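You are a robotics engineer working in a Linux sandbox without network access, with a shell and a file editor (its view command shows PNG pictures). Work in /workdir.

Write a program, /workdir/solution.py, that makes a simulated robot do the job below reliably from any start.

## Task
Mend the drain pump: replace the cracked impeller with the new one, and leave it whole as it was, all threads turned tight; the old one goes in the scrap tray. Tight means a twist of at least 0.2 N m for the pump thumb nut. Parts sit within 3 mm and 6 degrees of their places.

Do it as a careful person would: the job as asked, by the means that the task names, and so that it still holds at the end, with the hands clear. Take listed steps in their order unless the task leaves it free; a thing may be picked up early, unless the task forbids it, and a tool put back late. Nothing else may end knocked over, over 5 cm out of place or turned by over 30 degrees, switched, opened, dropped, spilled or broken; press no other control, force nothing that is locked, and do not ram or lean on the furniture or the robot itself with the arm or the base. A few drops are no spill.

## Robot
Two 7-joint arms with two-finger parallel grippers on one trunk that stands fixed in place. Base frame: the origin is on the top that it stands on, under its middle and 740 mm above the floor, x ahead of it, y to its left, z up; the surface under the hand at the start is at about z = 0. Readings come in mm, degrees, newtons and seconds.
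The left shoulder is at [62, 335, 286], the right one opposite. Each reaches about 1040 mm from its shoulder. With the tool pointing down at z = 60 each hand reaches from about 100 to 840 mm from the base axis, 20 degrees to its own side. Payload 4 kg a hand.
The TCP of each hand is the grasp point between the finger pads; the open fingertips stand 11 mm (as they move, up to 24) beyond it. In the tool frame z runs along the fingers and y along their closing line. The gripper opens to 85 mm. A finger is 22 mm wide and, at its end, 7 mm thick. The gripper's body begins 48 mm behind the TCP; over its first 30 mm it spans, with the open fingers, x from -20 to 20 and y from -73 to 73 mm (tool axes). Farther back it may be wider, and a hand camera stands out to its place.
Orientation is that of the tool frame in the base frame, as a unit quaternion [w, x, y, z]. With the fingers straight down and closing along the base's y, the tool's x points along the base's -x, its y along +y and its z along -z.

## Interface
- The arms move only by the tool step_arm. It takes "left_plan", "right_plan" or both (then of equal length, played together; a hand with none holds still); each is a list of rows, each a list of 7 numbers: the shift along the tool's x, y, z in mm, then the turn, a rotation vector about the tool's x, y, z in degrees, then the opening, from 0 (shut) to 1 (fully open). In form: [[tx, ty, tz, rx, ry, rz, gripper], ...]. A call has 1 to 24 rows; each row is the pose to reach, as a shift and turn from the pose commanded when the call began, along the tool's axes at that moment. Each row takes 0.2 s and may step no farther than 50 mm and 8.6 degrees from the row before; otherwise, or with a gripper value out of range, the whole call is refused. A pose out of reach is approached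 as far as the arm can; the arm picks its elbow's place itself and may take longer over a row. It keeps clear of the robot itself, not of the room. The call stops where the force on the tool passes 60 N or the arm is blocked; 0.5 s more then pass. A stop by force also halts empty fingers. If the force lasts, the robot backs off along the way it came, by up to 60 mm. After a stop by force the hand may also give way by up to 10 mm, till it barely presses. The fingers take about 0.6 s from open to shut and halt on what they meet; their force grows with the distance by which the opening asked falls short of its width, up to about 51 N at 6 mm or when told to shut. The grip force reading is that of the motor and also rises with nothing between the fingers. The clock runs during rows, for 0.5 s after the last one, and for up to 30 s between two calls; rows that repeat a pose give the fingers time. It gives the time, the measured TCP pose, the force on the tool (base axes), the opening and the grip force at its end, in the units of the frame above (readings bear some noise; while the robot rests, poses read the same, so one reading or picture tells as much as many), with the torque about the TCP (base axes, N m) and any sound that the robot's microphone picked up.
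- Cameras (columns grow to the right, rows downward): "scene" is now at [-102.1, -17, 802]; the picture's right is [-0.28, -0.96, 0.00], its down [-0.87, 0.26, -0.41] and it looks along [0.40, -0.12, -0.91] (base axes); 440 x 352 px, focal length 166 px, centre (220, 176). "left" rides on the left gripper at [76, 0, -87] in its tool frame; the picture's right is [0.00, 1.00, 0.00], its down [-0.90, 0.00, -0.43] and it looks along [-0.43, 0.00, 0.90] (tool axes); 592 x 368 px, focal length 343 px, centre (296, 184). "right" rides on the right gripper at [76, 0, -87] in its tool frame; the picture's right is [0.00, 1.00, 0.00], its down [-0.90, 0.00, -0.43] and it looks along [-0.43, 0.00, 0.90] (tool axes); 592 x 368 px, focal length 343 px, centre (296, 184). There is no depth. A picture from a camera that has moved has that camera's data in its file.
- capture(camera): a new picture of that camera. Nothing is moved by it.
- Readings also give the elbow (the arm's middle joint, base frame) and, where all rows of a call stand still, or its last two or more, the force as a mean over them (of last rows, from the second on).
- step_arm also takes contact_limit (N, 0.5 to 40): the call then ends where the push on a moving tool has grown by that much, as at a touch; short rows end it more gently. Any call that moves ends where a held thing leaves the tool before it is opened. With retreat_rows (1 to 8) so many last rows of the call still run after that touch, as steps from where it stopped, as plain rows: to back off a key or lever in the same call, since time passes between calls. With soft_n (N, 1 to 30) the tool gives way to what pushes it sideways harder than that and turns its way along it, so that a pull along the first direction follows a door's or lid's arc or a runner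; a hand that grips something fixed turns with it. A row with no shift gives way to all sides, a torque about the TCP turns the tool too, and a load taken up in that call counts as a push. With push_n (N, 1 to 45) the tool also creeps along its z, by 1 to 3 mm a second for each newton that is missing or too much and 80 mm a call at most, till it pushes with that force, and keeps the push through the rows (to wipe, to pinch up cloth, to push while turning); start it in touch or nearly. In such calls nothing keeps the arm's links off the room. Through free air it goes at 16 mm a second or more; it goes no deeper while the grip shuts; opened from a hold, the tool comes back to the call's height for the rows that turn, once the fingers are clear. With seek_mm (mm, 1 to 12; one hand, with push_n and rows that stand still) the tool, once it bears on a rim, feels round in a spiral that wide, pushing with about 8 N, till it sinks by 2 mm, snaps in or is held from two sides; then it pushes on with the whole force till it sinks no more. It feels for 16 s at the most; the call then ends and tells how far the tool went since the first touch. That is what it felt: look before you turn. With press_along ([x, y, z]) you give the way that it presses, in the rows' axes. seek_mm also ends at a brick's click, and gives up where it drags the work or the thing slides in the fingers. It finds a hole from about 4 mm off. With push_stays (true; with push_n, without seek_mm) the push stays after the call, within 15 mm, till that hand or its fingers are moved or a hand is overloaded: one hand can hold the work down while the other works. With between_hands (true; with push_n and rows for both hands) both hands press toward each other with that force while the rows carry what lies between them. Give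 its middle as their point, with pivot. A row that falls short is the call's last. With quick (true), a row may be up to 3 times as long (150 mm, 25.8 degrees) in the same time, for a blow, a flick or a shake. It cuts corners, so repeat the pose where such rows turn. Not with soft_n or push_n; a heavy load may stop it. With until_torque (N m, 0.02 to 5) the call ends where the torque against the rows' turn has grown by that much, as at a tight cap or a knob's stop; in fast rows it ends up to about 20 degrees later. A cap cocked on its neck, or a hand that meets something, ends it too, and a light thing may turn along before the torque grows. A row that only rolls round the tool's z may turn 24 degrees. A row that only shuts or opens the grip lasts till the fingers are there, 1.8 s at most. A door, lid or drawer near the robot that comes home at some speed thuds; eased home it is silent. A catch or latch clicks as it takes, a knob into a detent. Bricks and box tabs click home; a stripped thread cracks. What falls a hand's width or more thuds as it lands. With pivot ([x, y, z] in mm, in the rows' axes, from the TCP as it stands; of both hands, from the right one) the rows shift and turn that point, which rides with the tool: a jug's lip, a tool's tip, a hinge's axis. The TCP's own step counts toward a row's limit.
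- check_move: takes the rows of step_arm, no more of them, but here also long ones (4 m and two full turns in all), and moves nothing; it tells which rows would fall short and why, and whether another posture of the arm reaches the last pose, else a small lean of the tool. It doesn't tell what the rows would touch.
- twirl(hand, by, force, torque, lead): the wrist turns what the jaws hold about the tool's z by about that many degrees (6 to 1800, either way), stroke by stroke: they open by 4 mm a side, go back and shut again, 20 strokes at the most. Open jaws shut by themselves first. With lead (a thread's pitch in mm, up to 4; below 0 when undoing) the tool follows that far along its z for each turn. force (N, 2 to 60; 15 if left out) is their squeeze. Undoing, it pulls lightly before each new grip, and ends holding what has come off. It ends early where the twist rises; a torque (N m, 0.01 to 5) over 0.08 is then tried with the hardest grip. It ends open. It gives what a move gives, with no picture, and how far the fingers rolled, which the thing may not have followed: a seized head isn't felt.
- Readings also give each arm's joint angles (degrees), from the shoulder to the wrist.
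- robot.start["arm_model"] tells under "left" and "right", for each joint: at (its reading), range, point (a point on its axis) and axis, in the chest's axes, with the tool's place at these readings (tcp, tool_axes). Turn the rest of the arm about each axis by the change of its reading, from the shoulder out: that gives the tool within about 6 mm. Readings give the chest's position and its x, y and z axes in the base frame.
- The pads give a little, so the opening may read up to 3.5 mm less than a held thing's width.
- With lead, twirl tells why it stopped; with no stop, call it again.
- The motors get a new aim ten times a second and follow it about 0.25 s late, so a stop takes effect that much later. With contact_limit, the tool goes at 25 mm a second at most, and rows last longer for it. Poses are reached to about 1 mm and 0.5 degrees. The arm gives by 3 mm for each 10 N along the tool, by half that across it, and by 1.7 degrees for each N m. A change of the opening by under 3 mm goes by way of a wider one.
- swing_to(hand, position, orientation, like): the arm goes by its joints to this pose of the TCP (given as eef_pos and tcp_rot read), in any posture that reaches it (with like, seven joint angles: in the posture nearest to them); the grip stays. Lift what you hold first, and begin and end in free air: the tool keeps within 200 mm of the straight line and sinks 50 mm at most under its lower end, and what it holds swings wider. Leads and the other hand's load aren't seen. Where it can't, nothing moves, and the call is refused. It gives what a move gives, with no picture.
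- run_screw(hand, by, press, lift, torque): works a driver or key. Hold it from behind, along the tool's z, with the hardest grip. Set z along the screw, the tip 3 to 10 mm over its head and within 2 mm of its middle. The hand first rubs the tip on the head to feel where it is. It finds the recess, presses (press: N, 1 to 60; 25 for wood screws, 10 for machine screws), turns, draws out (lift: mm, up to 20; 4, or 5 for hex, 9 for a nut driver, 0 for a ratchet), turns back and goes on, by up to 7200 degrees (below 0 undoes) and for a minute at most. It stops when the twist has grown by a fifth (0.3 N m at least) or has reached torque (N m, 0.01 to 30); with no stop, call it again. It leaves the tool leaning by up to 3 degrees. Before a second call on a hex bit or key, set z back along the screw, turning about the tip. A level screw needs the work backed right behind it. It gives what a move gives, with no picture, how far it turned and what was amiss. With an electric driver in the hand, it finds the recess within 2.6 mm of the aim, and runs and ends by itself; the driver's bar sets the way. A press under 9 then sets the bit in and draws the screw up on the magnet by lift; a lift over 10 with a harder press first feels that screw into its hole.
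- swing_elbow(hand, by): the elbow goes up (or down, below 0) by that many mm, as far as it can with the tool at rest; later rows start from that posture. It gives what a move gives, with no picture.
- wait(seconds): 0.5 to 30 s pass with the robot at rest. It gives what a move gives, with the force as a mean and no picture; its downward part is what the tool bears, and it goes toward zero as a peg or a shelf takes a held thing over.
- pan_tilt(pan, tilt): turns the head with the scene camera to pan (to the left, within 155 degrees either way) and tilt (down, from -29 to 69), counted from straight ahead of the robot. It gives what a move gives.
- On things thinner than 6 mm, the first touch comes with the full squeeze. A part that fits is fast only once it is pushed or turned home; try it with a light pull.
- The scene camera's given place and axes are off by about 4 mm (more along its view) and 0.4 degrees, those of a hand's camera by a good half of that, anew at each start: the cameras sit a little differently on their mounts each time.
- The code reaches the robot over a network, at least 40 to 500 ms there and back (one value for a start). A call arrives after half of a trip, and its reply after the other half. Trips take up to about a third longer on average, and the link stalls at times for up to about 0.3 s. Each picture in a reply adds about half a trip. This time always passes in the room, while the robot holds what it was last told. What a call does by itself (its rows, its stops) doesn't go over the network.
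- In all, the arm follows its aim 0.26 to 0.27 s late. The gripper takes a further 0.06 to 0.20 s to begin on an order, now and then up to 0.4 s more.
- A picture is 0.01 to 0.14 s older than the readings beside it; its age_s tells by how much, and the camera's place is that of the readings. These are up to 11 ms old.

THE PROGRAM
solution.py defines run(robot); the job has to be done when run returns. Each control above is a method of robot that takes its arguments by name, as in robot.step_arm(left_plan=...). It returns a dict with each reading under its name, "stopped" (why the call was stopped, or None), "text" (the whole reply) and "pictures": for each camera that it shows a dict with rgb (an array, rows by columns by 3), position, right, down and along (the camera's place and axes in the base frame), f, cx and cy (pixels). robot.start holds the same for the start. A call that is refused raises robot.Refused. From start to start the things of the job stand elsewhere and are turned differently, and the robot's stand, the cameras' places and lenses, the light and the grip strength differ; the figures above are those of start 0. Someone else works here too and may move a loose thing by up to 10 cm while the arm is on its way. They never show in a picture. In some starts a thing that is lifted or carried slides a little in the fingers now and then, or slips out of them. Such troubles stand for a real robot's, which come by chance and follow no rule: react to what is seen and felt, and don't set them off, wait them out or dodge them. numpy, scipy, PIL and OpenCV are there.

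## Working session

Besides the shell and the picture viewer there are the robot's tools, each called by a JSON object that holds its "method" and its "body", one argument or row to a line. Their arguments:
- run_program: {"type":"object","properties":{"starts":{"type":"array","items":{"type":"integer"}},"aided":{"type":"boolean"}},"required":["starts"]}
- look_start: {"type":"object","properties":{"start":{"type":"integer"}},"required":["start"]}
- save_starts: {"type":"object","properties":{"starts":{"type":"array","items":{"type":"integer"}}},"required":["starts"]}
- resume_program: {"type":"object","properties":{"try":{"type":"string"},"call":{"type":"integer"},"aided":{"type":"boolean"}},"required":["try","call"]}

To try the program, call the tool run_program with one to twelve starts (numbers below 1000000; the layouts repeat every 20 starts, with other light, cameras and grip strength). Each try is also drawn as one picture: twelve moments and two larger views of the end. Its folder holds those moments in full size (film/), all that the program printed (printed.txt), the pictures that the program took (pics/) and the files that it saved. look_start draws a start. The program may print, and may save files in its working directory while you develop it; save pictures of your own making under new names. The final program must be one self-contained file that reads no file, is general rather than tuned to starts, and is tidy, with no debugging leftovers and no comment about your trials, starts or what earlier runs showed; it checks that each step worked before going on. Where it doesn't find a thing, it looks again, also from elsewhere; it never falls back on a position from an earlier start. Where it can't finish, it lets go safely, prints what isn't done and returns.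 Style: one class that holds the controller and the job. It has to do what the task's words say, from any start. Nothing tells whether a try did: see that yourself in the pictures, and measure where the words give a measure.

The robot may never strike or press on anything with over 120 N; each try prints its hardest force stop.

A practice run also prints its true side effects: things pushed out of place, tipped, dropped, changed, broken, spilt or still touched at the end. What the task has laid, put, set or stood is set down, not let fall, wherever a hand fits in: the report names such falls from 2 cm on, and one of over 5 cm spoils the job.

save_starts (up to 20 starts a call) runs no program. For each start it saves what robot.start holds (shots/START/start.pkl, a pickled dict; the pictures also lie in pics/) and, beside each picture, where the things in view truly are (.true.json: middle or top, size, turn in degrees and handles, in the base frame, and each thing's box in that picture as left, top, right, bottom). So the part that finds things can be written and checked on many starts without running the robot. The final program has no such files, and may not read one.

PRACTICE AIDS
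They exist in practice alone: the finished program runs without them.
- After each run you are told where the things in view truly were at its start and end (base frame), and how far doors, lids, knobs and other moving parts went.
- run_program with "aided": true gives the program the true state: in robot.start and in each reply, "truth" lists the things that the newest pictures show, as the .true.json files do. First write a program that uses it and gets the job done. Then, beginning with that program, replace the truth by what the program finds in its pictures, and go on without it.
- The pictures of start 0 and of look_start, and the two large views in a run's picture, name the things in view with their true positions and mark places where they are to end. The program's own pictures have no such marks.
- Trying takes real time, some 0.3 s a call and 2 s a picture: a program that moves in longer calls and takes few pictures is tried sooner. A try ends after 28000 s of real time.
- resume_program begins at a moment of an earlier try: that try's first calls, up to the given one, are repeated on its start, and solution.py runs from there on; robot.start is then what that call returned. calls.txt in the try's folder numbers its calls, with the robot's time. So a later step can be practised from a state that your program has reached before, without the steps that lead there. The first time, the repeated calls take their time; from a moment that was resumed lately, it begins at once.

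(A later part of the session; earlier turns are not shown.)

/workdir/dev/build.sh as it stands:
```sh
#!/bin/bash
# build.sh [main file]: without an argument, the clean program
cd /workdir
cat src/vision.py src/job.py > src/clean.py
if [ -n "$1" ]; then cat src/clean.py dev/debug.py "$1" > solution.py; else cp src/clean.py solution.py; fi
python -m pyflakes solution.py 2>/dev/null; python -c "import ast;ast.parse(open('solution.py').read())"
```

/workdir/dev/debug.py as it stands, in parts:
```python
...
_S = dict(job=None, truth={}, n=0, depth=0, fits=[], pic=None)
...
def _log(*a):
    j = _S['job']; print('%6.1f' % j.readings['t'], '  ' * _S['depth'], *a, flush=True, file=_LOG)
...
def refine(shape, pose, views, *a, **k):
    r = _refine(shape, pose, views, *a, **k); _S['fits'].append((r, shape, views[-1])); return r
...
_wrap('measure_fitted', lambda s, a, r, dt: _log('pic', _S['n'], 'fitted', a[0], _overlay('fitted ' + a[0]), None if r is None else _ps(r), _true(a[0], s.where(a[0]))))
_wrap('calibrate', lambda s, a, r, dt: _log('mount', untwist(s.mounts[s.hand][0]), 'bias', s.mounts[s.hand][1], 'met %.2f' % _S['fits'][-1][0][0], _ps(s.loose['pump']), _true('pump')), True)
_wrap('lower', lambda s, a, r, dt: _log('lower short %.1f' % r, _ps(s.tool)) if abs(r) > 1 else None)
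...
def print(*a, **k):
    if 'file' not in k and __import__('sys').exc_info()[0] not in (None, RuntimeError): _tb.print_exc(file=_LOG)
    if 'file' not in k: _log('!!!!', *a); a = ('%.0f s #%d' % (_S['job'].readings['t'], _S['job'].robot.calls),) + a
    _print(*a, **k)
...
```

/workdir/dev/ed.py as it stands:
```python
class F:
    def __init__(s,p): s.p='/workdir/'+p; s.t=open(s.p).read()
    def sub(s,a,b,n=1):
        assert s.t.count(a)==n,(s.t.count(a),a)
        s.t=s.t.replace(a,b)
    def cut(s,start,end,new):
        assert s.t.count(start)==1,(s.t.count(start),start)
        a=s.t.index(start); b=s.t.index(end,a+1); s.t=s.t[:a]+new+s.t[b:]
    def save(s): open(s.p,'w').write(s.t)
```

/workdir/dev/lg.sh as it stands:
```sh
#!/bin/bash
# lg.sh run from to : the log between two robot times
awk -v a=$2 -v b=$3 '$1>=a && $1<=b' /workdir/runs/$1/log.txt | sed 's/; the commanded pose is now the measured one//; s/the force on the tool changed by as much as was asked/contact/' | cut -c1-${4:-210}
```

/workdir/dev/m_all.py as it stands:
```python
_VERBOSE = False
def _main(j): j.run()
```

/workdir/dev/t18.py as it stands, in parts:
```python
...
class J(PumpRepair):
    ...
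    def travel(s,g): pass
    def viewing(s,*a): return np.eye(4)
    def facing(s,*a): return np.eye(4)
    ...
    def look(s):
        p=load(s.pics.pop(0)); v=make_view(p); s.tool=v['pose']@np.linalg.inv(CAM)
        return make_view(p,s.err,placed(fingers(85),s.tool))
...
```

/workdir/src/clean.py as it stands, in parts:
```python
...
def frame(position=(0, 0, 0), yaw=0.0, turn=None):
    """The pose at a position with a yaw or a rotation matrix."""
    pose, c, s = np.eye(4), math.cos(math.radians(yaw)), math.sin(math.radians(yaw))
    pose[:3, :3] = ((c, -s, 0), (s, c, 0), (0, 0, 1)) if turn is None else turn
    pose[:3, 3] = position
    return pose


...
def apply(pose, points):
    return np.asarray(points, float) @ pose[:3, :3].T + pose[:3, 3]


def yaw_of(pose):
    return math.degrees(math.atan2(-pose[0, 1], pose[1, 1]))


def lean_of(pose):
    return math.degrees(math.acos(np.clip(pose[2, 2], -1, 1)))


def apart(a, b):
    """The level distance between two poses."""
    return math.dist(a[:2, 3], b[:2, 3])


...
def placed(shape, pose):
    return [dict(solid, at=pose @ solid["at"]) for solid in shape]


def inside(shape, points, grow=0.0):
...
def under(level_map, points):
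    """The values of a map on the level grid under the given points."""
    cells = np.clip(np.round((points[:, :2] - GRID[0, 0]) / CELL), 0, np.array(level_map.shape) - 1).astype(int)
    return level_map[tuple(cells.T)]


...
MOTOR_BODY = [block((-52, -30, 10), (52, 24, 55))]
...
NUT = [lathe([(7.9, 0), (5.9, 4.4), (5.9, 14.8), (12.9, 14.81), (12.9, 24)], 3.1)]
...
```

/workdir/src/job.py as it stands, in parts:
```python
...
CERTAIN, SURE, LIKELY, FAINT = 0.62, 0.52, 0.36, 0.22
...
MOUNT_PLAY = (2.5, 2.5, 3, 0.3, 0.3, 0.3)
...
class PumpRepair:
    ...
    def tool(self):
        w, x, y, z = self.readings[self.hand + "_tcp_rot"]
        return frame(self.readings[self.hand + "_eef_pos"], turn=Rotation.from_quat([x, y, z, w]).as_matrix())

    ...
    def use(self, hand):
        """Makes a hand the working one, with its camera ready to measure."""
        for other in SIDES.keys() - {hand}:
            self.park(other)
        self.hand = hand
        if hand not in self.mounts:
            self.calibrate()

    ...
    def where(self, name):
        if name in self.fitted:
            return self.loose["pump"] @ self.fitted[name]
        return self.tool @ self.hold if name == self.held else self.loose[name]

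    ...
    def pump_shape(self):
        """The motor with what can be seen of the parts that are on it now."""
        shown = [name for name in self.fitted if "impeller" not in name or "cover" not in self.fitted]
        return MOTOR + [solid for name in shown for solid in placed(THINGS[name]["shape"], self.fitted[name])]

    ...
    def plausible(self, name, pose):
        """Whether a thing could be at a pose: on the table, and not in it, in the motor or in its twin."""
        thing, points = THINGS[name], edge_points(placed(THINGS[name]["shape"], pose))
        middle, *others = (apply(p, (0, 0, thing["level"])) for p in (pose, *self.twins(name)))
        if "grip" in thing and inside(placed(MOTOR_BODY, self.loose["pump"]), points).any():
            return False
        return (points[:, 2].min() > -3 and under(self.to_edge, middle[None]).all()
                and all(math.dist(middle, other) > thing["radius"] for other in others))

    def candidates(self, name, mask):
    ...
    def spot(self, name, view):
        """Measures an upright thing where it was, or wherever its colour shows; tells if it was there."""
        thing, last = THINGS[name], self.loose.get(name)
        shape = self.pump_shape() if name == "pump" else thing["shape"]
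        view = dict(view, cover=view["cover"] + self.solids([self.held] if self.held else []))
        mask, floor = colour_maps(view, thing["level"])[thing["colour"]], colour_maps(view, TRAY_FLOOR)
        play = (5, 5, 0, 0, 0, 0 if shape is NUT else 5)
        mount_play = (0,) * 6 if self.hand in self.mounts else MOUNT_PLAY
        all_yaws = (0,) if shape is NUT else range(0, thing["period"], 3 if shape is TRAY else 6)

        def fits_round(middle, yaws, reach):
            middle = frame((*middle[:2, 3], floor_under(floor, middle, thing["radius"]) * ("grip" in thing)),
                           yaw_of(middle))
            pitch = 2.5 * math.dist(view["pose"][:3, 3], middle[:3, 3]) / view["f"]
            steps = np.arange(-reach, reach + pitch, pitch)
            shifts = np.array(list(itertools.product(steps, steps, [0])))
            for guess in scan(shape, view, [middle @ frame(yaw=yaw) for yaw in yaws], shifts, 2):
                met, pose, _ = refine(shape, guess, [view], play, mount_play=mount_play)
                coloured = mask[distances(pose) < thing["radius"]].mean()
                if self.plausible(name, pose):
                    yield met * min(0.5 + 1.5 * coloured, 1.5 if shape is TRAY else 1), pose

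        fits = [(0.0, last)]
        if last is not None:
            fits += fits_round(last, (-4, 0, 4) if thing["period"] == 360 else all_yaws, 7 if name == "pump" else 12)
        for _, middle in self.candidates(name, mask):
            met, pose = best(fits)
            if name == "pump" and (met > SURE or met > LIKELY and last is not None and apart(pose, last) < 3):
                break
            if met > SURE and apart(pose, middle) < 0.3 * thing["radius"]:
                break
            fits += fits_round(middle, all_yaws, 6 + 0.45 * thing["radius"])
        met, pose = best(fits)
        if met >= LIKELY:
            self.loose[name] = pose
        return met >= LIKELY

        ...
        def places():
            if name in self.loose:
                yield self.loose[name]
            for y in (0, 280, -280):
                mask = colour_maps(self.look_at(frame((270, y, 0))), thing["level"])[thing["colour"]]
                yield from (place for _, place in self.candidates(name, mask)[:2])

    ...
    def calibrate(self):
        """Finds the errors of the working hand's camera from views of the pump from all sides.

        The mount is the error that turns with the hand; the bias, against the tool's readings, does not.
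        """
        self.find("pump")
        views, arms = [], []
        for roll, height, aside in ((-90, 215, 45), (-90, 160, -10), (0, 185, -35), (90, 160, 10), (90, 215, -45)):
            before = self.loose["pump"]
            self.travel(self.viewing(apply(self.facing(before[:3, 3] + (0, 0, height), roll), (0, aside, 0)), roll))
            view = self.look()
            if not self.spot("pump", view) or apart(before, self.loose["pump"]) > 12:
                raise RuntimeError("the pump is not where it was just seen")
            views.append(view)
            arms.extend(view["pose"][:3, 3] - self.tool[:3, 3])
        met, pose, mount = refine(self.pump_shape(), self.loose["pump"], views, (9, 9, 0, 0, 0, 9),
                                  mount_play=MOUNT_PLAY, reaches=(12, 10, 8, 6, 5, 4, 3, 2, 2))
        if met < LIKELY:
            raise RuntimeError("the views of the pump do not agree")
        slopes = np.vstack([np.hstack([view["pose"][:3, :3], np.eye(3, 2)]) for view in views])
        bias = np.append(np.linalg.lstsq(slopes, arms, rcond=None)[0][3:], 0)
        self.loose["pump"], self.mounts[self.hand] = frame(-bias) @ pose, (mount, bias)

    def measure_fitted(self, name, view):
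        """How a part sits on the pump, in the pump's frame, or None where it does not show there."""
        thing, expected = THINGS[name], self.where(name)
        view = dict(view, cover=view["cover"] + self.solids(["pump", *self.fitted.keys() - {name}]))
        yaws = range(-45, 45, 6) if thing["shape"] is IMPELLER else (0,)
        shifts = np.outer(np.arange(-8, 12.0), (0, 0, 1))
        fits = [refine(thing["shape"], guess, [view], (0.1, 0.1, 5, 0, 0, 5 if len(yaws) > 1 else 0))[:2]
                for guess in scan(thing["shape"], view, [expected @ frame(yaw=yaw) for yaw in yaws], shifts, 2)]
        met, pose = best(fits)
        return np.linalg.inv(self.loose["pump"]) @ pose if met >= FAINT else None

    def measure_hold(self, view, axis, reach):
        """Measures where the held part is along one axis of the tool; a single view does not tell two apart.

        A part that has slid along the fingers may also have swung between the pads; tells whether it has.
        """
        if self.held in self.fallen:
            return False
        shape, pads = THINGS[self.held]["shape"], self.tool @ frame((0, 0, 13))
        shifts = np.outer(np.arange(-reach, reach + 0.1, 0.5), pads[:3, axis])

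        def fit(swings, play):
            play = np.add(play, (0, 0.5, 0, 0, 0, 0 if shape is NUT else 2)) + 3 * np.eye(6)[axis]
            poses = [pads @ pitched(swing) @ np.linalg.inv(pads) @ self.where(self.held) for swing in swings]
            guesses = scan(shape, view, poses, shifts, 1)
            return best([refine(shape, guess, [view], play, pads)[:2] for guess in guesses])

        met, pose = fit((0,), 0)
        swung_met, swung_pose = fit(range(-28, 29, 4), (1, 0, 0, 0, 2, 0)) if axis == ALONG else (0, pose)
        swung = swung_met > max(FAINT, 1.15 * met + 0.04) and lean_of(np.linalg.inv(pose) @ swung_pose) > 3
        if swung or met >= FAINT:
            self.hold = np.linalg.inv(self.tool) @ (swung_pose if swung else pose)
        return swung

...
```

```bash
cd /workdir/dev && cat > e20.py <<'EOF'
from ed import F
j=F('src/job.py')
j.sub('''        if "grip" in thing and inside(placed(MOTOR_BODY, self.loose["pump"]), points).any():
            return False
        return (points[:, 2].min() > -3 and under(self.to_edge, middle[None]).all()
                and all(math.dist(middle, other) > thing["radius"] for other in others))
''','''        if "grip" in thing and (points[:, 2].min() < -3 or inside(placed(MOTOR_BODY, self.where("pump")), points).any()):
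            return False
        return under(self.to_edge, middle[None]).all() and all(math.dist(middle, o) > thing["radius"] for o in others)
'''.replace('''        if "grip" in thing and (points[:, 2].min() < -3 or inside(placed(MOTOR_BODY, self.where("pump")), points).any()):
            return False
''','''        if "grip" in thing:
            if points[:, 2].min() < -3 or inside(placed(MOTOR_BODY, self.loose["pump"]), points).any():
                return False
'''))
j.sub('''        """Measures an upright thing where it was, or wherever its colour shows; tells if it was there."""
''','''        """Measures an upright thing where it was, or wherever its colour shows; tells if it was there.

        To a camera whose errors are not known yet, the thing may also seem to be above or below the table.
        """
''')
j.sub('''        play = (5, 5, 0, 0, 0, 0 if shape is NUT else 5)
        mount_play = (0,) * 6 if self.hand in self.mounts else MOUNT_PLAY
''','''        doubt = 0 if self.hand in self.mounts else 6
        play = (5, 5, doubt, 0, 0, 0 if shape is NUT else 5)
''')
j.sub('''            shifts = np.array(list(itertools.product(steps, steps, [0])))
''','''            shifts = np.array(list(itertools.product(steps, steps, {-doubt, 0, doubt})))
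''')
j.sub('''refine(shape, guess, [view], play, mount_play=mount_play)''','''refine(shape, guess, [view], play)''')
j.sub('''            fits += fits_round(last, (-4, 0, 4) if thing["period"] == 360 else all_yaws, 7 if name == "pump" else 12)
''','''            yaws = (-4, 0, 4) if thing["period"] == 360 else all_yaws
            fits += fits_round(last, yaws, 7 + 2 * doubt if name == "pump" else 12)
''')
j.cut('''        views, arms = [], []
''','''    def measure_fitted''','''        views, places, arms = [], [], []
        for roll, height, aside in ((-90, 215, 45), (-90, 160, -10), (0, 185, -35), (90, 160, 10), (90, 215, -45)):
            before = self.loose["pump"]
            self.travel(self.viewing(apply(self.facing((*before[:2, 3], height), roll), (0, aside, 0)), roll))
            views.append(self.look())
            if not self.spot("pump", views[-1]) or apart(before, self.loose["pump"]) > 25:
                raise RuntimeError("the pump is not where it was just seen")
            places.extend(self.loose["pump"][:3, 3])
            arms.extend(views[-1]["pose"][:3, 3] - self.tool[:3, 3])
        slopes = np.vstack([np.hstack([view["pose"][:3, :3], np.eye(3, 2)]) for view in views])
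        rough, arm = np.linalg.lstsq(slopes, np.transpose([places, arms]), rcond=None)[0].T
        shift, guess, bias = frame(-rough[:3]), frame((*rough[3:], 0), yaw_of(self.loose["pump"])), (*arm[3:], 0)
        views = [dict(view, pose=view["pose"] @ shift) for view in views]
        met, pose, mount = refine(self.pump_shape(), guess, views, (9, 9, 0, 0, 0, 9), mount_play=MOUNT_PLAY,
                                  reaches=(6, 5, 4, 3, 2, 2))
        if met < LIKELY:
            raise RuntimeError("the views of the pump do not agree")
        self.loose["pump"], self.mounts[self.hand] = frame(np.negative(bias)) @ pose, (shift @ mount, bias)

''')
j.sub('''                self.loose[name] = pose
        self.use(''','''                self.loose.setdefault(name, pose)
        self.use(''')
j.sub('''        swung = swung_met > max(FAINT, 1.15 * met + 0.04) and lean_of(np.linalg.inv(pose) @ swung_pose) > 3
''','''        swing = lean_of(np.linalg.inv(pose) @ swung_pose)
        swung = swung_met > max(FAINT, 1.15 * met + 0.04) and swing > (5 if shape is NUT else 3)
''')
j.save()
d=F('dev/debug.py')
d.sub("'bias', s.mounts[s.hand][1]","'bias', np.array(s.mounts[s.hand][1])")
d.sub("_log('!!!!', *a)","_log('!!!!', *a, 'gap', _S['job'].gap)")
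d.save()
EOF
PYTHONPATH=. python e20.py; cd ..; dev/build.sh dev/m_all.py; sed -i 's/r=np.random.default_rng(.*/r=np.random.default_rng([seed,int(re.sub(r"\\D","",run))])/' dev/t18.py; export OMP_NUM_THREADS=1; python dev/t18.py 5 034_start123 034_start121 034_start122 034_start126 034_start127 034_start120
```

```text
034_start123 0 err [ 0.4 -0.4] yaw -0.0 mount [ 2.6 -3.1  6.4] real [ 2.6 -3.1  6.4] 9s
034_start123 1 err [ 0.4 -0.4] yaw -0.1 mount [-2.7  1.2  6.4] real [ 2.6 -3.2  6.4] 9s
034_start123 2 err [ 0.4 -0.4] yaw -0.0 mount [ 0.6 -6.7  6.1] real [ 2.5 -3.1  6.4] 9s
034_start123 3 err [ 0.4 -0.4] yaw -0.0 mount [ 2.9 -5.3  2.5] real [ 2.5 -3.1  6.4] 9s
034_start123 4 err [ 0.4 -0.4] yaw -0.0 mount [ 1.7 -4.   9.9] real [ 2.5 -3.2  6.4] 8s
034_start121 0 err [ 0.7 -0.4] yaw -0.2 mount [ 1.3  1.5 -2.5] real [ 1.3  1.5 -2.5] 9s
034_start121 1 err [ 0.7 -0.4] yaw -0.2 mount [ 6.9 -2.6  0.5] real [ 1.4  1.5 -2.5] 8s
034_start121 2 err [ 0.7 -0.4] yaw -0.2 mount [0.3 4.2 1.3] real [ 1.4  1.5 -2.5] 9s
034_start121 3 err [ 0.7 -0.4] yaw -0.2 mount [-2.4  4.5 -0.9] real [ 1.3  1.5 -2.5] 8s
034_start121 4 err [ 0.7 -0.4] yaw -0.2 mount [ 0.9  4.8 -7.3] real [ 1.3  1.6 -2.5] 9s
034_start122 0 err [-0.2  1.1] yaw 0.0 mount [ 1.5 -2.7  4.9] real [ 1.5 -2.7  4.9] 9s
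034_start122 1 err [-0.2  1.1] yaw 0.0 mount [ 1.3 -2.1  7.6] real [ 1.4 -2.8  4.9] 9s
034_start122 2 err [-0.2  1.1] yaw 0.0 mount [2.  0.7 9.9] real [ 1.5 -2.7  4.9] 9s
034_start122 3 err [-0.2  1.1] yaw 0.0 mount [7.4 1.3 5.4] real [ 1.5 -2.6  4.9] 9s
034_start122 4 err [-0.2  1.1] yaw 0.0 mount [ 4.1 -4.5  7.1] real [ 1.5 -2.6  4.9] 9s
034_start126 0 err [ 0.3 -0.6] yaw -0.5 mount [-1.2 -0.3 -0. ] real [-1.2 -0.3 -0. ] 9s
034_start126 1 err [ 0.3 -0.6] yaw -0.5 mount [ 2.8  5.3 -0.6] real [-1.2 -0.3 -0. ] 9s
034_start126 2 err [ 0.3 -0.6] yaw -0.5 mount [-2.6  0.7 -4.2] real [-1.2 -0.3 -0. ] 9s
034_start126 3 err [ 0.3 -0.6] yaw -0.5 mount [ 2.7  1.6 -0.9] real [-1.1 -0.3 -0. ] 9s
034_start126 4 err [ 0.3 -0.6] yaw -0.5 mount [1.  4.1 3.2] real [-1.2 -0.3 -0. ] 9s
034_start127 0 err [ 1.6 -0.3] yaw -0.2 mount [ 1.4 -0.3  2.1] real [ 1.4 -0.3  2.1] 9s
034_start127 1 err [ 1.6 -0.3] yaw -0.2 mount [ 1.5  1.3 -2.4] real [ 1.4 -0.3  2.1] 10s
034_start127 2 err [ 1.6 -0.3] yaw -0.2 mount [ 0.   5.5 -1.2] real [ 1.4 -0.3  2.1] 10s
034_start127 3 err [ 1.6 -0.3] yaw -0.2 mount [ 0.9 -1.5  7. ] real [ 1.4 -0.3  2.1] 9s
034_start127 4 err [ 1.6 -0.3] yaw -0.2 mount [ 0.7 -2.7  3. ] real [ 1.4 -0.3  2.1] 9s
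034_start120 0 err [-0.9 -0.6] yaw 0.1 mount [ 0.3 -1.7  1.7] real [ 0.3 -1.7  1.7] 9s
034_start120 1 err [-0.9 -0.6] yaw 0.1 mount [-0.1 -0.1  1.6] real [ 0.3 -1.7  1.7] 9s
034_start120 2 err [-0.9 -0.6] yaw 0.1 mount [ 5.  -3.7 -1.8] real [ 0.3 -1.7  1.7] 9s
034_start120 3 err [-0.9 -0.6] yaw 0.1 mount [ 0.7 -3.6  6.5] real [ 0.3 -1.7  1.7] 9s
034_start120 4 err [-0.9 -0.6] yaw 0.1 mount [0.4 1.4 1.4] real [ 0.3 -1.7  1.7] 10s
```

{"method": "run_program", "body": {
  "starts": [123,128,129,130,133,134],
  "aided": true
}}

```text
start 123: the program ran to its end; ended at 1097 s after 676 calls; force stops 0; side effects: none; picture: runs/035_start123/film.png
truly, at the start (base frame, mm): drain pump motor middle [209.0, -111.0, 42.0], turned -123.0 degrees; new impeller middle [295.0, 172.0, 13.0], turned -81.0 degrees; pump cover middle [196.0, -103.0, 82.0], turned -123.0 degrees; pump thumb nut middle [236.0, -71.0, 84.0], turned -123.0 degrees; pmp scrap top [316.0, -279.0, 4.0], turned -80.0 degrees; drain pump leaflet middle [578.0, -30.0, 133.0], turned -93.0 degrees; scrap tray middle [316.0, -279.0, 7.0], turned -80.0 degrees; red tea towel middle [350.0, -535.0, 21.0], its own corners [[225.0, -539.0, 1.0], [316.0, -585.0, 1.0], [490.0, -485.0, 1.0], [380.0, -582.0, 23.0]], 19% lying open; spares tray middle [290.0, 202.0, 7.0], turned -59.0 degrees
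truly, at the end (base frame, mm): drain pump motor middle [204.0, -109.0, 42.0], turned -110.0 degrees; new impeller middle [204.0, -109.0, 69.0], turned -110.0 degrees; pump cover middle [190.0, -104.0, 82.0], turned -111.0 degrees; pump thumb nut middle [221.0, -64.0, 84.0], turned -24.0 degrees; pump thumb nut middle [188.0, -154.0, 84.0], turned -26.0 degrees; cracked impeller middle [316.0, -280.0, 13.0], turned -111.0 degrees; pmp scrap top [316.0, -279.0, 4.0], turned -80.0 degrees
1097 s #676 The pump is mended.
1097 s #676 END real 1015 s, cpu 48 s, pics 83 calls 676

start 128: the program ran to its end; ended at 1059 s after 683 calls; force stops 0; side effects: none; picture: runs/035_start128/film.png
truly, at the start (base frame, mm): drain pump motor middle [373.0, 53.0, 42.0], turned -116.0 degrees; new impeller middle [272.0, 232.0, 13.0], turned 121.0 degrees; pump cover middle [359.0, 59.0, 82.0], turned -116.0 degrees; pump thumb nut middle [394.0, 96.0, 84.0], turned -116.0 degrees; pump thumb nut middle [352.0, 10.0, 84.0], turned -116.0 degrees; pmp scrap top [319.0, -230.0, 4.0], turned -74.0 degrees; scrap tray middle [319.0, -230.0, 7.0], turned -74.0 degrees; drain pump leaflet middle [621.0, 49.0, 133.0], turned -90.0 degrees; spares tray middle [307.0, 259.0, 7.0], turned -81.0 degrees; red tea towel middle [386.0, -429.0, 21.0], its own corners [[260.0, -433.0, 1.0], [351.0, -479.0, 1.0], [525.0, -379.0, 1.0], [416.0, -476.0, 23.0]], 19% lying open; green glass cloth middle [339.0, 541.0, 22.0], its own corners [[393.0, 593.0, 7.0], [354.0, 494.0, 1.0], [402.0, 511.0, 32.0], [273.0, 667.0, 1.0]], 25% lying open
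truly, at the end (base frame, mm): drain pump motor middle [373.0, 54.0, 42.0], turned -121.0 degrees; pump cover middle [361.0, 61.0, 82.0], turned -121.0 degrees; pump thumb nut middle [398.0, 95.0, 84.0], turned -104.0 degrees; pump thumb nut middle [348.0, 13.0, 84.0], turned -37.0 degrees; cracked impeller middle [319.0, -231.0, 13.0], turned -105.0 degrees; pmp scrap top [319.0, -230.0, 4.0], turned -74.0 degrees
1059 s #683 The pump is mended.
1059 s #683 END real 970 s, cpu 49 s, pics 86 calls 683

start 129: the program ran to its end; ended at 893 s after 485 calls; force stops 0; side effects: none; picture: runs/035_start129/film.png
truly, at the start (base frame, mm): drain pump motor middle [281.0, -24.0, 42.0], turned -105.0 degrees; new impeller middle [249.0, 276.0, 9.0], turned -14.0 degrees; pump cover middle [266.0, -20.0, 82.0], turned -105.0 degrees; pump thumb nut middle [269.0, -70.0, 84.0], turned -105.0 degrees; pmp scrap top [237.0, -288.0, 4.0], turned -93.0 degrees; drain pump leaflet middle [515.0, -57.0, 133.0], turned -90.0 degrees; spares tray middle [220.0, 190.0, 7.0], turned -95.0 degrees; scrap tray middle [237.0, -288.0, 7.0], turned -93.0 degrees
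truly, at the end (base frame, mm): drain pump motor middle [277.0, -23.0, 42.0], turned -96.0 degrees; new impeller middle [249.0, 276.0, 9.0], turned -14.0 degrees; pump cover middle [393.0, 240.0, 24.0], turned -90.0 degrees; pump thumb nut middle [316.0, -167.0, 12.0], turned 4.0 degrees; pump thumb nut middle [171.0, -131.0, 12.0], turned -11.0 degrees; cracked impeller middle [237.0, -285.0, 13.0], turned -122.0 degrees; pmp scrap top [237.0, -288.0, 4.0], turned -93.0 degrees
603 s #336 Trouble: the fingers did not get hold of the new impeller
640 s #355 Trouble: the fingers did not get hold of the new impeller
678 s #376 Trouble: the fingers did not get hold of the new impeller
721 s #397 Trouble: the fingers did not get hold of the new impeller
760 s #417 Trouble: the fingers did not get hold of the new impeller
797 s #437 Trouble: the fingers did not get hold of the new impeller
835 s #458 Trouble: the fingers did not get hold of the new impeller
879 s #480 Trouble: the fingers did not get hold of the new impeller
893 s #485 Not done: fit the new impeller; fit the cover; screw the first nut on tight; screw the second nut on tight
893 s #485 END real 678 s, cpu 38 s, pics 78 calls 485

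start 130: the program ran to its end; ended at 1162 s after 660 calls; force stops 0; side effects: none; picture: runs/035_start130/film.png
truly, at the start (base frame, mm): drain pump motor middle [315.0, -57.0, 42.0], turned -90.0 degrees; new impeller middle [373.0, 91.0, 9.0], turned 113.0 degrees; pump cover middle [300.0, -57.0, 82.0], turned -90.0 degrees; pump thumb nut middle [315.0, -9.0, 84.0], turned -90.0 degrees; pump thumb nut middle [315.0, -105.0, 84.0], turned -90.0 degrees; cracked impeller middle [315.0, -57.0, 69.0], turned -90.0 degrees; pmp scrap top [280.0, -314.0, 4.0], turned -102.0 degrees; drain pump leaflet middle [586.0, -57.0, 133.0], turned -90.0 degrees; spares tray middle [330.0, 196.0, 7.0], turned -58.0 degrees; scrap tray middle [280.0, -314.0, 7.0], turned -102.0 degrees; red tea towel middle [350.0, -535.0, 21.0], its own corners [[225.0, -539.0, 1.0], [316.0, -585.0, 1.0], [490.0, -485.0, 1.0], [380.0, -582.0, 23.0]], 19% lying open
truly, at the end (base frame, mm): drain pump motor middle [308.0, -53.0, 42.0], turned -85.0 degrees; new impeller middle [308.0, -53.0, 69.0], turned 96.0 degrees; pump cover middle [292.0, -55.0, 82.0], turned -85.0 degrees; pump thumb nut middle [303.0, -5.0, 84.0], turned -9.0 degrees; pump thumb nut middle [312.0, -101.0, 84.0], turned 20.0 degrees; cracked impeller middle [280.0, -314.0, 13.0], turned -101.0 degrees; pmp scrap top [280.0, -314.0, 4.0], turned -102.0 degrees
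1162 s #660 The pump is mended.
1162 s #660 END real 1053 s, cpu 42 s, pics 77 calls 660

start 133: the program ran to its end; ended at 1798 s after 607 calls; force stops 0; side effects: none; picture: runs/035_start133/film.png
truly, at the start (base frame, mm): drain pump motor middle [351.0, -24.0, 42.0], turned -81.0 degrees; new impeller middle [310.0, 215.0, 13.0], turned 16.0 degrees; pump cover middle [336.0, -27.0, 82.0], turned -81.0 degrees; pump thumb nut middle [344.0, 23.0, 84.0], turned -81.0 degrees; pump thumb nut middle [359.0, -72.0, 84.0], turned -81.0 degrees; cracked impeller middle [351.0, -24.0, 69.0], turned -81.0 degrees; pmp scrap top [315.0, -242.0, 4.0], turned -111.0 degrees; drain pump leaflet middle [621.0, -21.0, 133.0], turned -90.0 degrees; spares tray middle [344.0, 250.0, 7.0], turned -102.0 degrees; scrap tray middle [315.0, -242.0, 7.0], turned -111.0 degrees; green glass cloth middle [339.0, 470.0, 22.0], its own corners [[393.0, 522.0, 7.0], [354.0, 424.0, 1.0], [402.0, 441.0, 32.0], [273.0, 596.0, 1.0]], 25% lying open
truly, at the end (base frame, mm): drain pump motor middle [346.0, -18.0, 42.0], turned -69.0 degrees; new impeller middle [310.0, 215.0, 13.0], turned 16.0 degrees; pump cover middle [397.0, -68.0, 22.0], turned 86.0 degrees; pump thumb nut middle [406.0, 121.0, 12.0], turned 70.0 degrees; pump thumb nut middle [226.0, -109.0, 12.0], turned 32.0 degrees; cracked impeller middle [346.0, -18.0, 69.0], turned -68.0 degrees; pmp scrap top [315.0, -242.0, 4.0], turned -111.0 degrees
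456 s #283 Trouble: something is in the way of the hand
467 s #287 Trouble: something is in the way of the hand
478 s #291 Trouble: something is in the way of the hand
491 s #295 Trouble: something is in the way of the hand
505 s #299 Trouble: something is in the way of the hand
515 s #303 Trouble: something is in the way of the hand
521 s #306 Trouble: something is in the way of the hand
531 s #309 Trouble: something is in the way of the hand
544 s #313 Trouble: something is in the way of the hand
549 s #315 Trouble: the cover slipped out of the fingers
769 s #403 Trouble: the fingers did not get hold of the cover
827 s #424 Trouble: the fingers did not get hold of the cover
893 s #448 Trouble: the cover slipped out of the fingers
1166 s #503 Trouble: the cover is nowhere to be seen
1461 s #553 Trouble: the cover is nowhere to be seen
1761 s #605 Trouble: the cover is nowhere to be seen
1798 s #607 Not done: take the cover off; lay the cracked impeller in the scrap tray; fit the new impeller; fit the cover; screw the first nut on tight; screw the second nut on tight
1798 s #607 END real 3712 s, cpu 2617 s, pics 126 calls 607

start 134: the program ran to its end; ended at 979 s after 673 calls; force stops 0; side effects: none; picture: runs/035_start134/film.png
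truly, at the start (base frame, mm): drain pump motor middle [344.0, 56.0, 42.0], turned -71.0 degrees; new impeller middle [288.0, 226.0, 9.0], turned 114.0 degrees; pump cover middle [330.0, 51.0, 82.0], turned -71.0 degrees; pump thumb nut middle [360.0, 11.0, 84.0], turned -71.0 degrees; pmp scrap top [291.0, -188.0, 4.0], turned -68.0 degrees; drain pump leaflet middle [586.0, 85.0, 133.0], turned -90.0 degrees; scrap tray middle [291.0, -188.0, 7.0], turned -68.0 degrees; spares tray middle [273.0, 356.0, 7.0], turned -82.0 degrees; red tea towel middle [350.0, -394.0, 21.0], its own corners [[225.0, -398.0, 1.0], [316.0, -444.0, 1.0], [490.0, -343.0, 1.0], [380.0, -440.0, 23.0]], 19% lying open
truly, at the end (base frame, mm): drain pump motor middle [342.0, 61.0, 42.0], turned -74.0 degrees; pump cover middle [328.0, 57.0, 82.0], turned -74.0 degrees; pump thumb nut middle [329.0, 107.0, 84.0], turned 15.0 degrees; pump thumb nut middle [355.0, 14.0, 84.0], turned 4.0 degrees; cracked impeller middle [292.0, -189.0, 13.0], turned -98.0 degrees; pmp scrap top [291.0, -188.0, 4.0], turned -68.0 degrees
979 s #673 The pump is mended.
979 s #673 END real 926 s, cpu 44 s, pics 83 calls 673
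```

```bash
cd /workdir && dev/lg.sh 035_start129 575 680 230
```

```text
 577.6        pic 39 spot pump True met 0.68 of 3 [0.42 0.36] (277.9 -22.7 -3.2 y-95.6 l0.0) TRUE [277.0, -23.0] z0.0 yaw -96.0 tilt 0 0.3s
 581.6        pic 40 spot pump True met 0.70 of 3 [0.6  0.46] (278.0 -21.3 -1.5 y-95.6 l0.0) TRUE [277.0, -23.0] z0.0 yaw -96.0 tilt 0 0.3s
 584.7        pic 41 spot pump True met 0.70 of 3 [0.66 0.66] (277.6 -21.9 -2.8 y-95.6 l0.0) TRUE [277.0, -23.0] z0.0 yaw -96.0 tilt 0 0.3s
 584.7      mount [-2.37 -0.16 -2.59 -0.22  0.38  0.21] bias [-0.55  0.91  0.  ] met 0.63 (277.8 -23.0 0.0 y-95.6 l0.0) TRUE [277.0, -23.0] z0.0 yaw -96.0 tilt 0
 592.5      lower short -1.1 (247.3 280.0 98.4 y-134.7 l0.2)
 594.2      pic 42 spot new impeller True met 0.74 of 3 [0.73 0.64] (249.3 275.9 0.0 y75.8 l0.0) TRUE [249.0, 276.0] z0.0 yaw -14.0 tilt 0 0.3s
 597.6      pic 43 spot new impeller True met 0.66 of 6 [0.5  0.47 0.11 0.11] (248.9 275.9 0.0 y76.0 l0.0) TRUE [249.0, 276.0] z0.0 yaw -14.0 tilt 0 0.5s
 600.7      #336 step_arm {'contact_limit': 5.0} [249.4, 276.5, 36.9] F [0.0, -0.1, 0.7] T 0.0 gap 35.8 q [68, 60, -11, 60, 11, 61, -48] elb [203, 4, 495] ["stopped in row 8 (right hand): contact; the commanded pose now lies on th
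 603.1      lower short 7.4 (249.4 276.5 36.9 y-148.9 l0.2)
 603.1  !!!! Trouble: the fingers did not get hold of the new impeller gap 35.8
 603.1  > free_the_hand right #336
 606.2    open (248.1 276.1 154.2 y-148.9 l0.0) (279.0 267.0 154.2 y-148.9 l0.0)
 607.4  > stand_up new impeller right #339
 607.4    > find new impeller right #339
 620.4      pic 46 examine new impeller True met 0.83 of 6 [0.83 0.76 0.67 0.4 ] (249.7 276.1 0.0 y-104.1 l0.0) lean 0 TRUE [249.0, 276.0] z0.0 yaw -14.0 tilt 0 0.9s
 620.4  > fit new impeller right #346
 620.4    > pick new impeller right #346
 629.7      lower short 2.4 (251.4 275.5 101.9 y-59.3 l0.3)
 631.1      pic 47 spot new impeller True met 0.79 of 3 [0.77 0.69] (249.3 275.8 0.0 y-104.1 l0.0) TRUE [249.0, 276.0] z0.0 yaw -14.0 tilt 0 0.3s
 634.8      lower short -2.1 (248.8 275.2 51.9 y-59.3 l0.3)
 634.8      pic 48 spot new impeller True met 0.67 of 3 [0.59 0.56] (248.7 275.9 0.0 y-104.2 l0.0) TRUE [249.0, 276.0] z0.0 yaw -14.0 tilt 0 0.3s
 637.6      #355 step_arm {'contact_limit': 5.0} [249.2, 276.7, 36.8] F [-0.3, -1.4, 1.6] T 0.02 gap 36.3 q [61, 63, -29, 59, 28, 64, 33] elb [245, -6, 480] ["stopped in row 7 (right hand): contact; the commanded pose now lies on 
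 639.9      lower short 7.3 (249.2 276.7 36.8 y-59.3 l0.3)
 639.9  !!!! Trouble: the fingers did not get hold of the new impeller gap 36.3
 639.9  > free_the_hand right #355
 643.0    open (250.5 274.2 155.7 y-59.3 l0.2) (279.0 267.0 155.7 y-59.3 l0.2)
 644.0  > stand_up new impeller right #358
 644.0    > find new impeller right #358
 659.0      pic 51 examine new impeller True met 0.76 of 6 [0.75 0.75 0.67 0.41] (249.6 275.9 0.0 y-13.5 l0.0) lean 0 TRUE [249.0, 276.0] z0.0 yaw -14.0 tilt 0 0.9s
 659.0  > fit new impeller right #366
 659.0    > pick new impeller right #366
 667.9      pic 52 spot new impeller True met 0.75 of 3 [0.75 0.51] (248.9 276.2 0.0 y75.9 l0.0) TRUE [249.0, 276.0] z0.0 yaw -14.0 tilt 0 0.3s
 671.5      lower short -1.5 (248.5 275.9 52.5 y120.9 l0.1)
 671.5      pic 53 spot new impeller True met 0.68 of 3 [0.54 0.52] (249.0 276.0 0.0 y76.4 l0.0) TRUE [249.0, 276.0] z0.0 yaw -14.0 tilt 0 0.3s
 675.3      #376 step_arm {'contact_limit': 5.0} [248.5, 275.5, 36.8] F [0.5, 0.3, 0.9] T -0.03 gap 35.3 q [75, 59, 5, 61, -5, 61, -128] elb [161, 18, 500] ["stopped in row 8 (right hand): contact; the commanded pose now lies on t
 677.8      lower short 7.3 (248.5 275.5 36.8 y121.4 l0.1)
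 677.8  !!!! Trouble: the fingers did not get hold of the new impeller gap 35.3
 677.8  > free_the_hand right #376
```

```bash
cd /workdir && dev/lg.sh 035_start133 415 492 230; echo ...; dev/lg.sh 035_start133 540 560 200
```

```text
 419.9      pic 25 hold 2 second nut  met 0.72 of 4 [0.72 0.58 0.55] [-0.48  0.32 32.72] (224.6 -107.8 9.2 y179.9 l0.2) TRUE [225.0, -107.0] z9.0 yaw 32.0 tilt 0 0.1s
 422.8      #266 step_arm {'contact_limit': 5.0} [225.7, -109.1, 33.3] F [0.8, -0.8, 0.5] T -0.02 gap 24.6 q [70, 42, 2, 102, -2, 36, 5] elb [162, 65, 600] ["stopped in row 5 (left hand): contact; the commanded pose now lies on th
 424.5      lower short 12.6 (225.7 -109.1 33.3 y107.5 l0.3)
 427.4  STEP ('cover',) #268
 427.4  > take_off cover left #268
 427.4    > pick cover left #268
 433.2      pic 26 spot pump True met 0.63 of 3 [0.51 0.49] (346.3 -20.5 0.0 y-70.2 l0.0) TRUE [346.0, -21.0] z0.0 yaw -70.0 tilt 0 0.3s
 436.1      pic 27 spot pump True met 0.64 of 3 [0.47 0.45] (346.4 -20.6 0.0 y-70.2 l0.0) TRUE [346.0, -21.0] z0.0 yaw -70.0 tilt 0 0.3s
 441.8      pic 28 hold 0 cover  met 0.65 of 1 [] [-0.33 -0.21 54.2 ] (346.1 -21.1 58.0 y-70.8 l0.0) TRUE [332.0, -26.0] z58.0 yaw -71.0 tilt 0 0.1s
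 443.7    free place cover [507. 276.]
 443.7    > put 0 left #279
 454.2      #283 step_arm {'contact_limit': 8} [508.6, 276.5, 68.6] F [-0.3, 0.5, 1.5] T 0.04 gap 26.2 q [21, 38, 21, 104, -20, 41, 12] elb [305, 244, 614] ["stopped in row 3 (left hand): contact; the commanded pose now lies on th
 455.7      lower short 6.4 (508.6 276.5 68.6 y-179.8 l0.2)
 455.7  !!!! Trouble: something is in the way of the hand gap 26.2
 455.7  > free_the_hand left #283
 455.7    free place cover [ 453. -168.]
 455.7    > put 0 left #283
 465.5      #287 step_arm {'contact_limit': 8} [454.5, -167.2, 68.3] F [-0.6, 0.6, 1.5] T -0.02 gap 26.2 q [54, 57, 6, 59, -6, 64, 12] elb [272, 48, 514] ["stopped in row 3 (left hand): contact; the commanded pose now lies on the 
 466.9      lower short 6.1 (454.5 -167.2 68.3 y120.4 l0.3)
 466.9  !!!! Trouble: something is in the way of the hand gap 26.2
 466.9  > free_the_hand left #287
 466.9    free place cover [474. 381.]
 466.9    > put 0 left #287
 477.2      #291 step_arm {'contact_limit': 8} [476.1, 381.5, 68.4] F [-0.4, -0.5, -0.1] T -0.01 gap 26.2 q [3, 35, 15, 110, -14, 37, 50] elb [302, 320, 630] ["stopped in row 2 (left hand): contact; the commanded pose now lies on 
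 478.5      lower short 6.2 (476.1 381.5 68.4 y150.5 l0.5)
 478.5  !!!! Trouble: something is in the way of the hand gap 26.2
 478.5  > free_the_hand left #291
 478.5    free place cover [ 123. -150.]
 478.5    > put 0 left #291
 489.1      #295 step_arm {'contact_limit': 8} [122.9, -151.7, 68.2] F [0.7, 0.1, -0.5] T 0.0 gap 26.0 q [75, 41, -12, 96, 10, 44, -1] elb [138, 65, 604] ["stopped in row 3 (left hand): contact; the commanded pose now lies on the 
 490.6      lower short 6.0 (122.9 -151.7 68.2 y90.1 l0.8)
 490.6  !!!! Trouble: something is in the way of the hand gap 26.0
 490.6  > free_the_hand left #295
 490.6    free place cover [600. 276.]
 490.6    > put 0 left #295
...
 542.1      #313 step_arm {'contact_limit': 8} [487.6, -134.8, 68.1] F [0.5, 0.5, -0.3] T 0.0 gap 26.0 q [36, 60, -28, 59, 27, 67, 87] elb [355, 118, 501] ["stopped in row 3 (left hand): contact; the 
 543.7      lower short 5.9 (487.6 -134.8 68.1 y30.4 l0.6)
 543.7  !!!! Trouble: something is in the way of the hand gap 26.0
 543.7  > free_the_hand left #313
 543.7    free place cover [459. 318.]
 543.7    > put 0 left #313
 545.4      #315 step_arm {} [470.8, 163.9, 184.8] F [-0.4, 1.4, 0.4] T -0.01 gap 0.0 q [15, 26, -10, 98, 4, 57, 26] elb [236, 284, 666] ['stopped in row 16 (left hand): the held thing left the tool']
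 549.0  !!!! Trouble: the cover slipped out of the fingers gap 0.0
 549.0  > free_the_hand left #315
 550.3    open (469.9 162.0 183.8 y128.2 l0.5) (471.0 162.0 183.8 y128.2 l0.5)
 551.2  > stand_up cover left #317
 551.2    > find cover left #317
```

```bash
cd /workdir && dev/lg.sh 035_start133 551 1010 215 | grep -v "open (\|free place\|> free_the\|> find"
```

```text
 551.2  > stand_up cover left #317
 562.9      pic 31 examine cover True met 0.66 of 48 [0.65 0.65 0.56 0.54] (455.4 39.0 44.2 y2.6 l43.6) lean 136 TRUE [471.0, 32.0] z-46.0 yaw 166.0 tilt 136 19.7s
 562.9    righting cover ('left', '(421.6 50.0 27.4 y180.0 l0.0)', 'camz -0.00', np.float64(23.2), '(438.0 -141.0 44.2 y-117.4 l43.6)', 'lean 136') 1.9s
 600.5    pic 32 hold 0 cover  no fit [ 33.68  11.65 -17.96] (455.4 39.0 44.2 y2.6 l43.6) TRUE [471.0, 36.0] z-27.0 yaw -179.0 tilt 143 0.0s
 602.4    > put 0 left #333
 614.5      pic 33 hold 2 cover  no fit [ 33.68  11.65 -17.96] (438.9 -141.4 52.3 y-117.4 l43.6) TRUE [431.0, -158.0] z-20.0 yaw 67.0 tilt 150 0.0s
 616.4      #341 step_arm {'contact_limit': 5.0} [464.9, -116.2, 25.2] F [0.1, 0.6, 1.1] T 0.04 gap 17.7 q [38, 58, -21, 70, 22, 55, 57] elb [346, 121, 513] ["stopped in row 8 (left hand): contact; the commanded pos
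 618.8      lower short 10.8 (464.9 -116.2 25.2 y60.3 l0.4)
 635.9      pic 36 examine cover True met 0.64 of 48 [0.64 0.6  0.6  0.5 ] (431.5 -137.9 44.2 y-120.3 l43.9) lean 136 TRUE [417.0, -148.0] z-46.0 yaw 43.0 tilt 136 21.0s
 635.9    righting cover ('left', '(402.3 -169.3 83.0 y60.0 l0.0)', 'camz -0.00', np.float64(21.2), '(438.0 -141.0 44.2 y-90.3 l43.9)', 'lean 136') 2.3s
 662.6    lower short -1.1 (402.0 -169.9 131.9 y60.0 l0.2)
 670.8    pic 37 hold 0 cover  no fit [-41.68  -8.64  39.82] (431.5 -137.9 44.2 y-120.3 l43.9) TRUE [418.0, -148.0] z-44.0 yaw 42.0 tilt 137 0.0s
 672.7    > put 0 left #360
 679.4      pic 38 hold 2 cover  no fit [-41.68  -8.64  39.82] (438.1 -140.6 51.8 y-90.5 l43.8) TRUE [421.0, -155.0] z-26.0 yaw 79.0 tilt 141 0.0s
 682.2      #368 step_arm {'contact_limit': 5.0} [429.8, -183.1, 85.8] F [-0.1, 0.5, 1.7] T -0.01 gap 17.7 q [48, 57, -16, 58, 15, 67, 28] elb [300, 75, 521] ["stopped in row 6 (left hand): contact; the commanded po
 684.0      lower short 13.8 (429.8 -183.1 85.8 y89.8 l0.4)
 700.1      pic 41 examine cover True met 0.68 of 48 [0.68 0.59 0.56 0.52] (421.0 -139.4 44.4 y-96.7 l43.6) lean 136 TRUE [412.0, -154.0] z-46.0 yaw 67.0 tilt 136 20.6s
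 700.1    righting cover ('right', '(434.9 -179.5 25.9 y109.1 l45.0)', 'camz -0.71', 26.5, '(489.0 153.0 34.6 y25.3 l45.0)', 'lean 45') 0.2s
 722.4    #380 swing_to {'hand': 'left'} [323.9, 219.7, 726.0] F [1.3, -0.3, 0.4] T 0.03 gap 85.0 q [22, -16, 1, 52, -1, 99, 1] elb [-48, 382, 691] 
 727.0    > calibrate right #380
 727.0        #381 swing_to {'hand': 'right'} [344.7, -20.6, 259.8] F [-0.9, 0.8, -0.5] T 0.02 gap 85.3 q [46, 8, -1, 109, 0, 48, 1] elb [105, -289, 702] 
 730.4        pic 42 spot pump True met 0.60 of 3 [0.59 0.56] (346.8 -20.1 -1.6 y-70.3 l0.0) TRUE [346.0, -21.0] z0.0 yaw -70.0 tilt 0 0.4s
 734.7      pic 43 spot pump True met 0.71 of 3 [0.69 0.46] (346.0 -22.7 0.1 y-70.0 l0.0) TRUE [346.0, -21.0] z0.0 yaw -70.0 tilt 0 0.4s
 736.4      pic 44 spot pump True met 0.70 of 3 [0.51 0.5 ] (346.2 -22.9 0.7 y-70.1 l0.0) TRUE [346.0, -21.0] z0.0 yaw -70.0 tilt 0 0.5s
 740.5      pic 45 spot pump True met 0.74 of 3 [0.52 0.46] (346.8 -19.5 0.4 y-70.1 l0.0) TRUE [346.0, -21.0] z0.0 yaw -70.0 tilt 0 0.5s
 744.3      pic 46 spot pump True met 0.73 of 3 [0.41 0.39] (343.7 -18.9 0.5 y-70.1 l0.0) TRUE [346.0, -21.0] z0.0 yaw -70.0 tilt 0 0.4s
 746.0      pic 47 spot pump True met 0.72 of 3 [0.71 0.69] (343.5 -19.2 -0.2 y-70.1 l0.0) TRUE [346.0, -21.0] z0.0 yaw -70.0 tilt 0 0.4s
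 746.0    mount [-0.82  1.08  1.02 -0.21  0.04  0.15] bias [-1.1  -0.48  0.  ] met 0.69 (346.0 -20.5 0.0 y-70.2 l0.0) TRUE [346.0, -21.0] z0.0 yaw -70.0 tilt 0
 760.5    lower short -1.2 (435.3 -179.8 74.7 y109.1 l45.0)
 769.0  !!!! Trouble: the fingers did not get hold of the cover gap 0.0
 773.0  > stand_up cover right #406
 789.5      pic 50 examine cover True met 0.64 of 48 [0.63 0.63 0.58 0.51] (418.5 -110.4 44.1 y-103.2 l43.9) lean 136 TRUE [408.0, -124.0] z-46.0 yaw 60.0 tilt 136 20.4s
 789.5    righting cover ('right', '(427.3 -152.0 25.9 y102.0 l45.0)', 'camz -0.71', 26.5, '(489.0 153.0 34.7 y24.8 l45.0)', 'lean 45') 0.2s
 826.6  !!!! Trouble: the fingers did not get hold of the cover gap 0.1
 830.6  > stand_up cover right #427
 847.2      pic 53 examine cover True met 0.63 of 48 [0.63 0.57 0.51 0.49] (409.3 -82.4 44.2 y-87.0 l43.6) lean 136 TRUE [403.0, -98.0] z-46.0 yaw 77.0 tilt 136 21.0s
 847.2    righting cover ('right', '(429.4 -119.8 25.8 y-61.8 l45.0)', 'camz 0.71', 26.5, '(177.0 42.0 34.8 y-95.3 l45.0)', 'lean 45') 0.2s
 877.7    #441 swing_elbow {'hand': 'right', 'by': 150} [429.2, -119.2, 154.3] F [-0.2, -0.5, -0.1] T 0.04 gap 85.0 q [-7, 40, -14, 99, -35, 66, 135] elb [332, -368, 610] ['right hand out of reach, approached as far
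 890.6    pic 54 hold 0 cover  no fit [41.8  -0.8  16.38] (409.3 -82.4 44.2 y-87.0 l43.6) TRUE [398.0, -87.0] z-40.0 yaw 81.0 tilt 143 0.0s
 890.6    #448 step_arm {} [429.1, -118.1, 56.7] F [-0.2, -0.9, -0.1] T -0.02 gap 0.1 q [-7, 52, -14, 101, -36, 55, 143] elb [386, -378, 547] ['stopped in row 6 (right hand): the held thing left the tool']
 893.2  !!!! Trouble: the cover slipped out of the fingers gap 0.1
 896.9  > stand_up cover right #451
 913.0      pic 57 examine cover False met 0.61 of 108 [0.59 0.59 0.59 0.58] (409.0 -82.2 0.0 y0.0 l0.0) lean 0 TRUE [397.0, -68.0] z-42.0 yaw 86.0 tilt 138 144.4s
 956.8      pic 61 examine cover False met 0.61 of 108 [0.61 0.6  0.6  0.6 ] (409.0 -82.2 0.0 y0.0 l0.0) lean 0 TRUE [397.0, -68.0] z-42.0 yaw 86.0 tilt 138 147.0s
 998.6      pic 64 examine cover False met 0.64 of 108 [0.64 0.64 0.63 0.63] (409.0 -82.2 0.0 y0.0 l0.0) lean 0 TRUE [397.0, -68.0] z-42.0 yaw 86.0 tilt 138 131.4s
```

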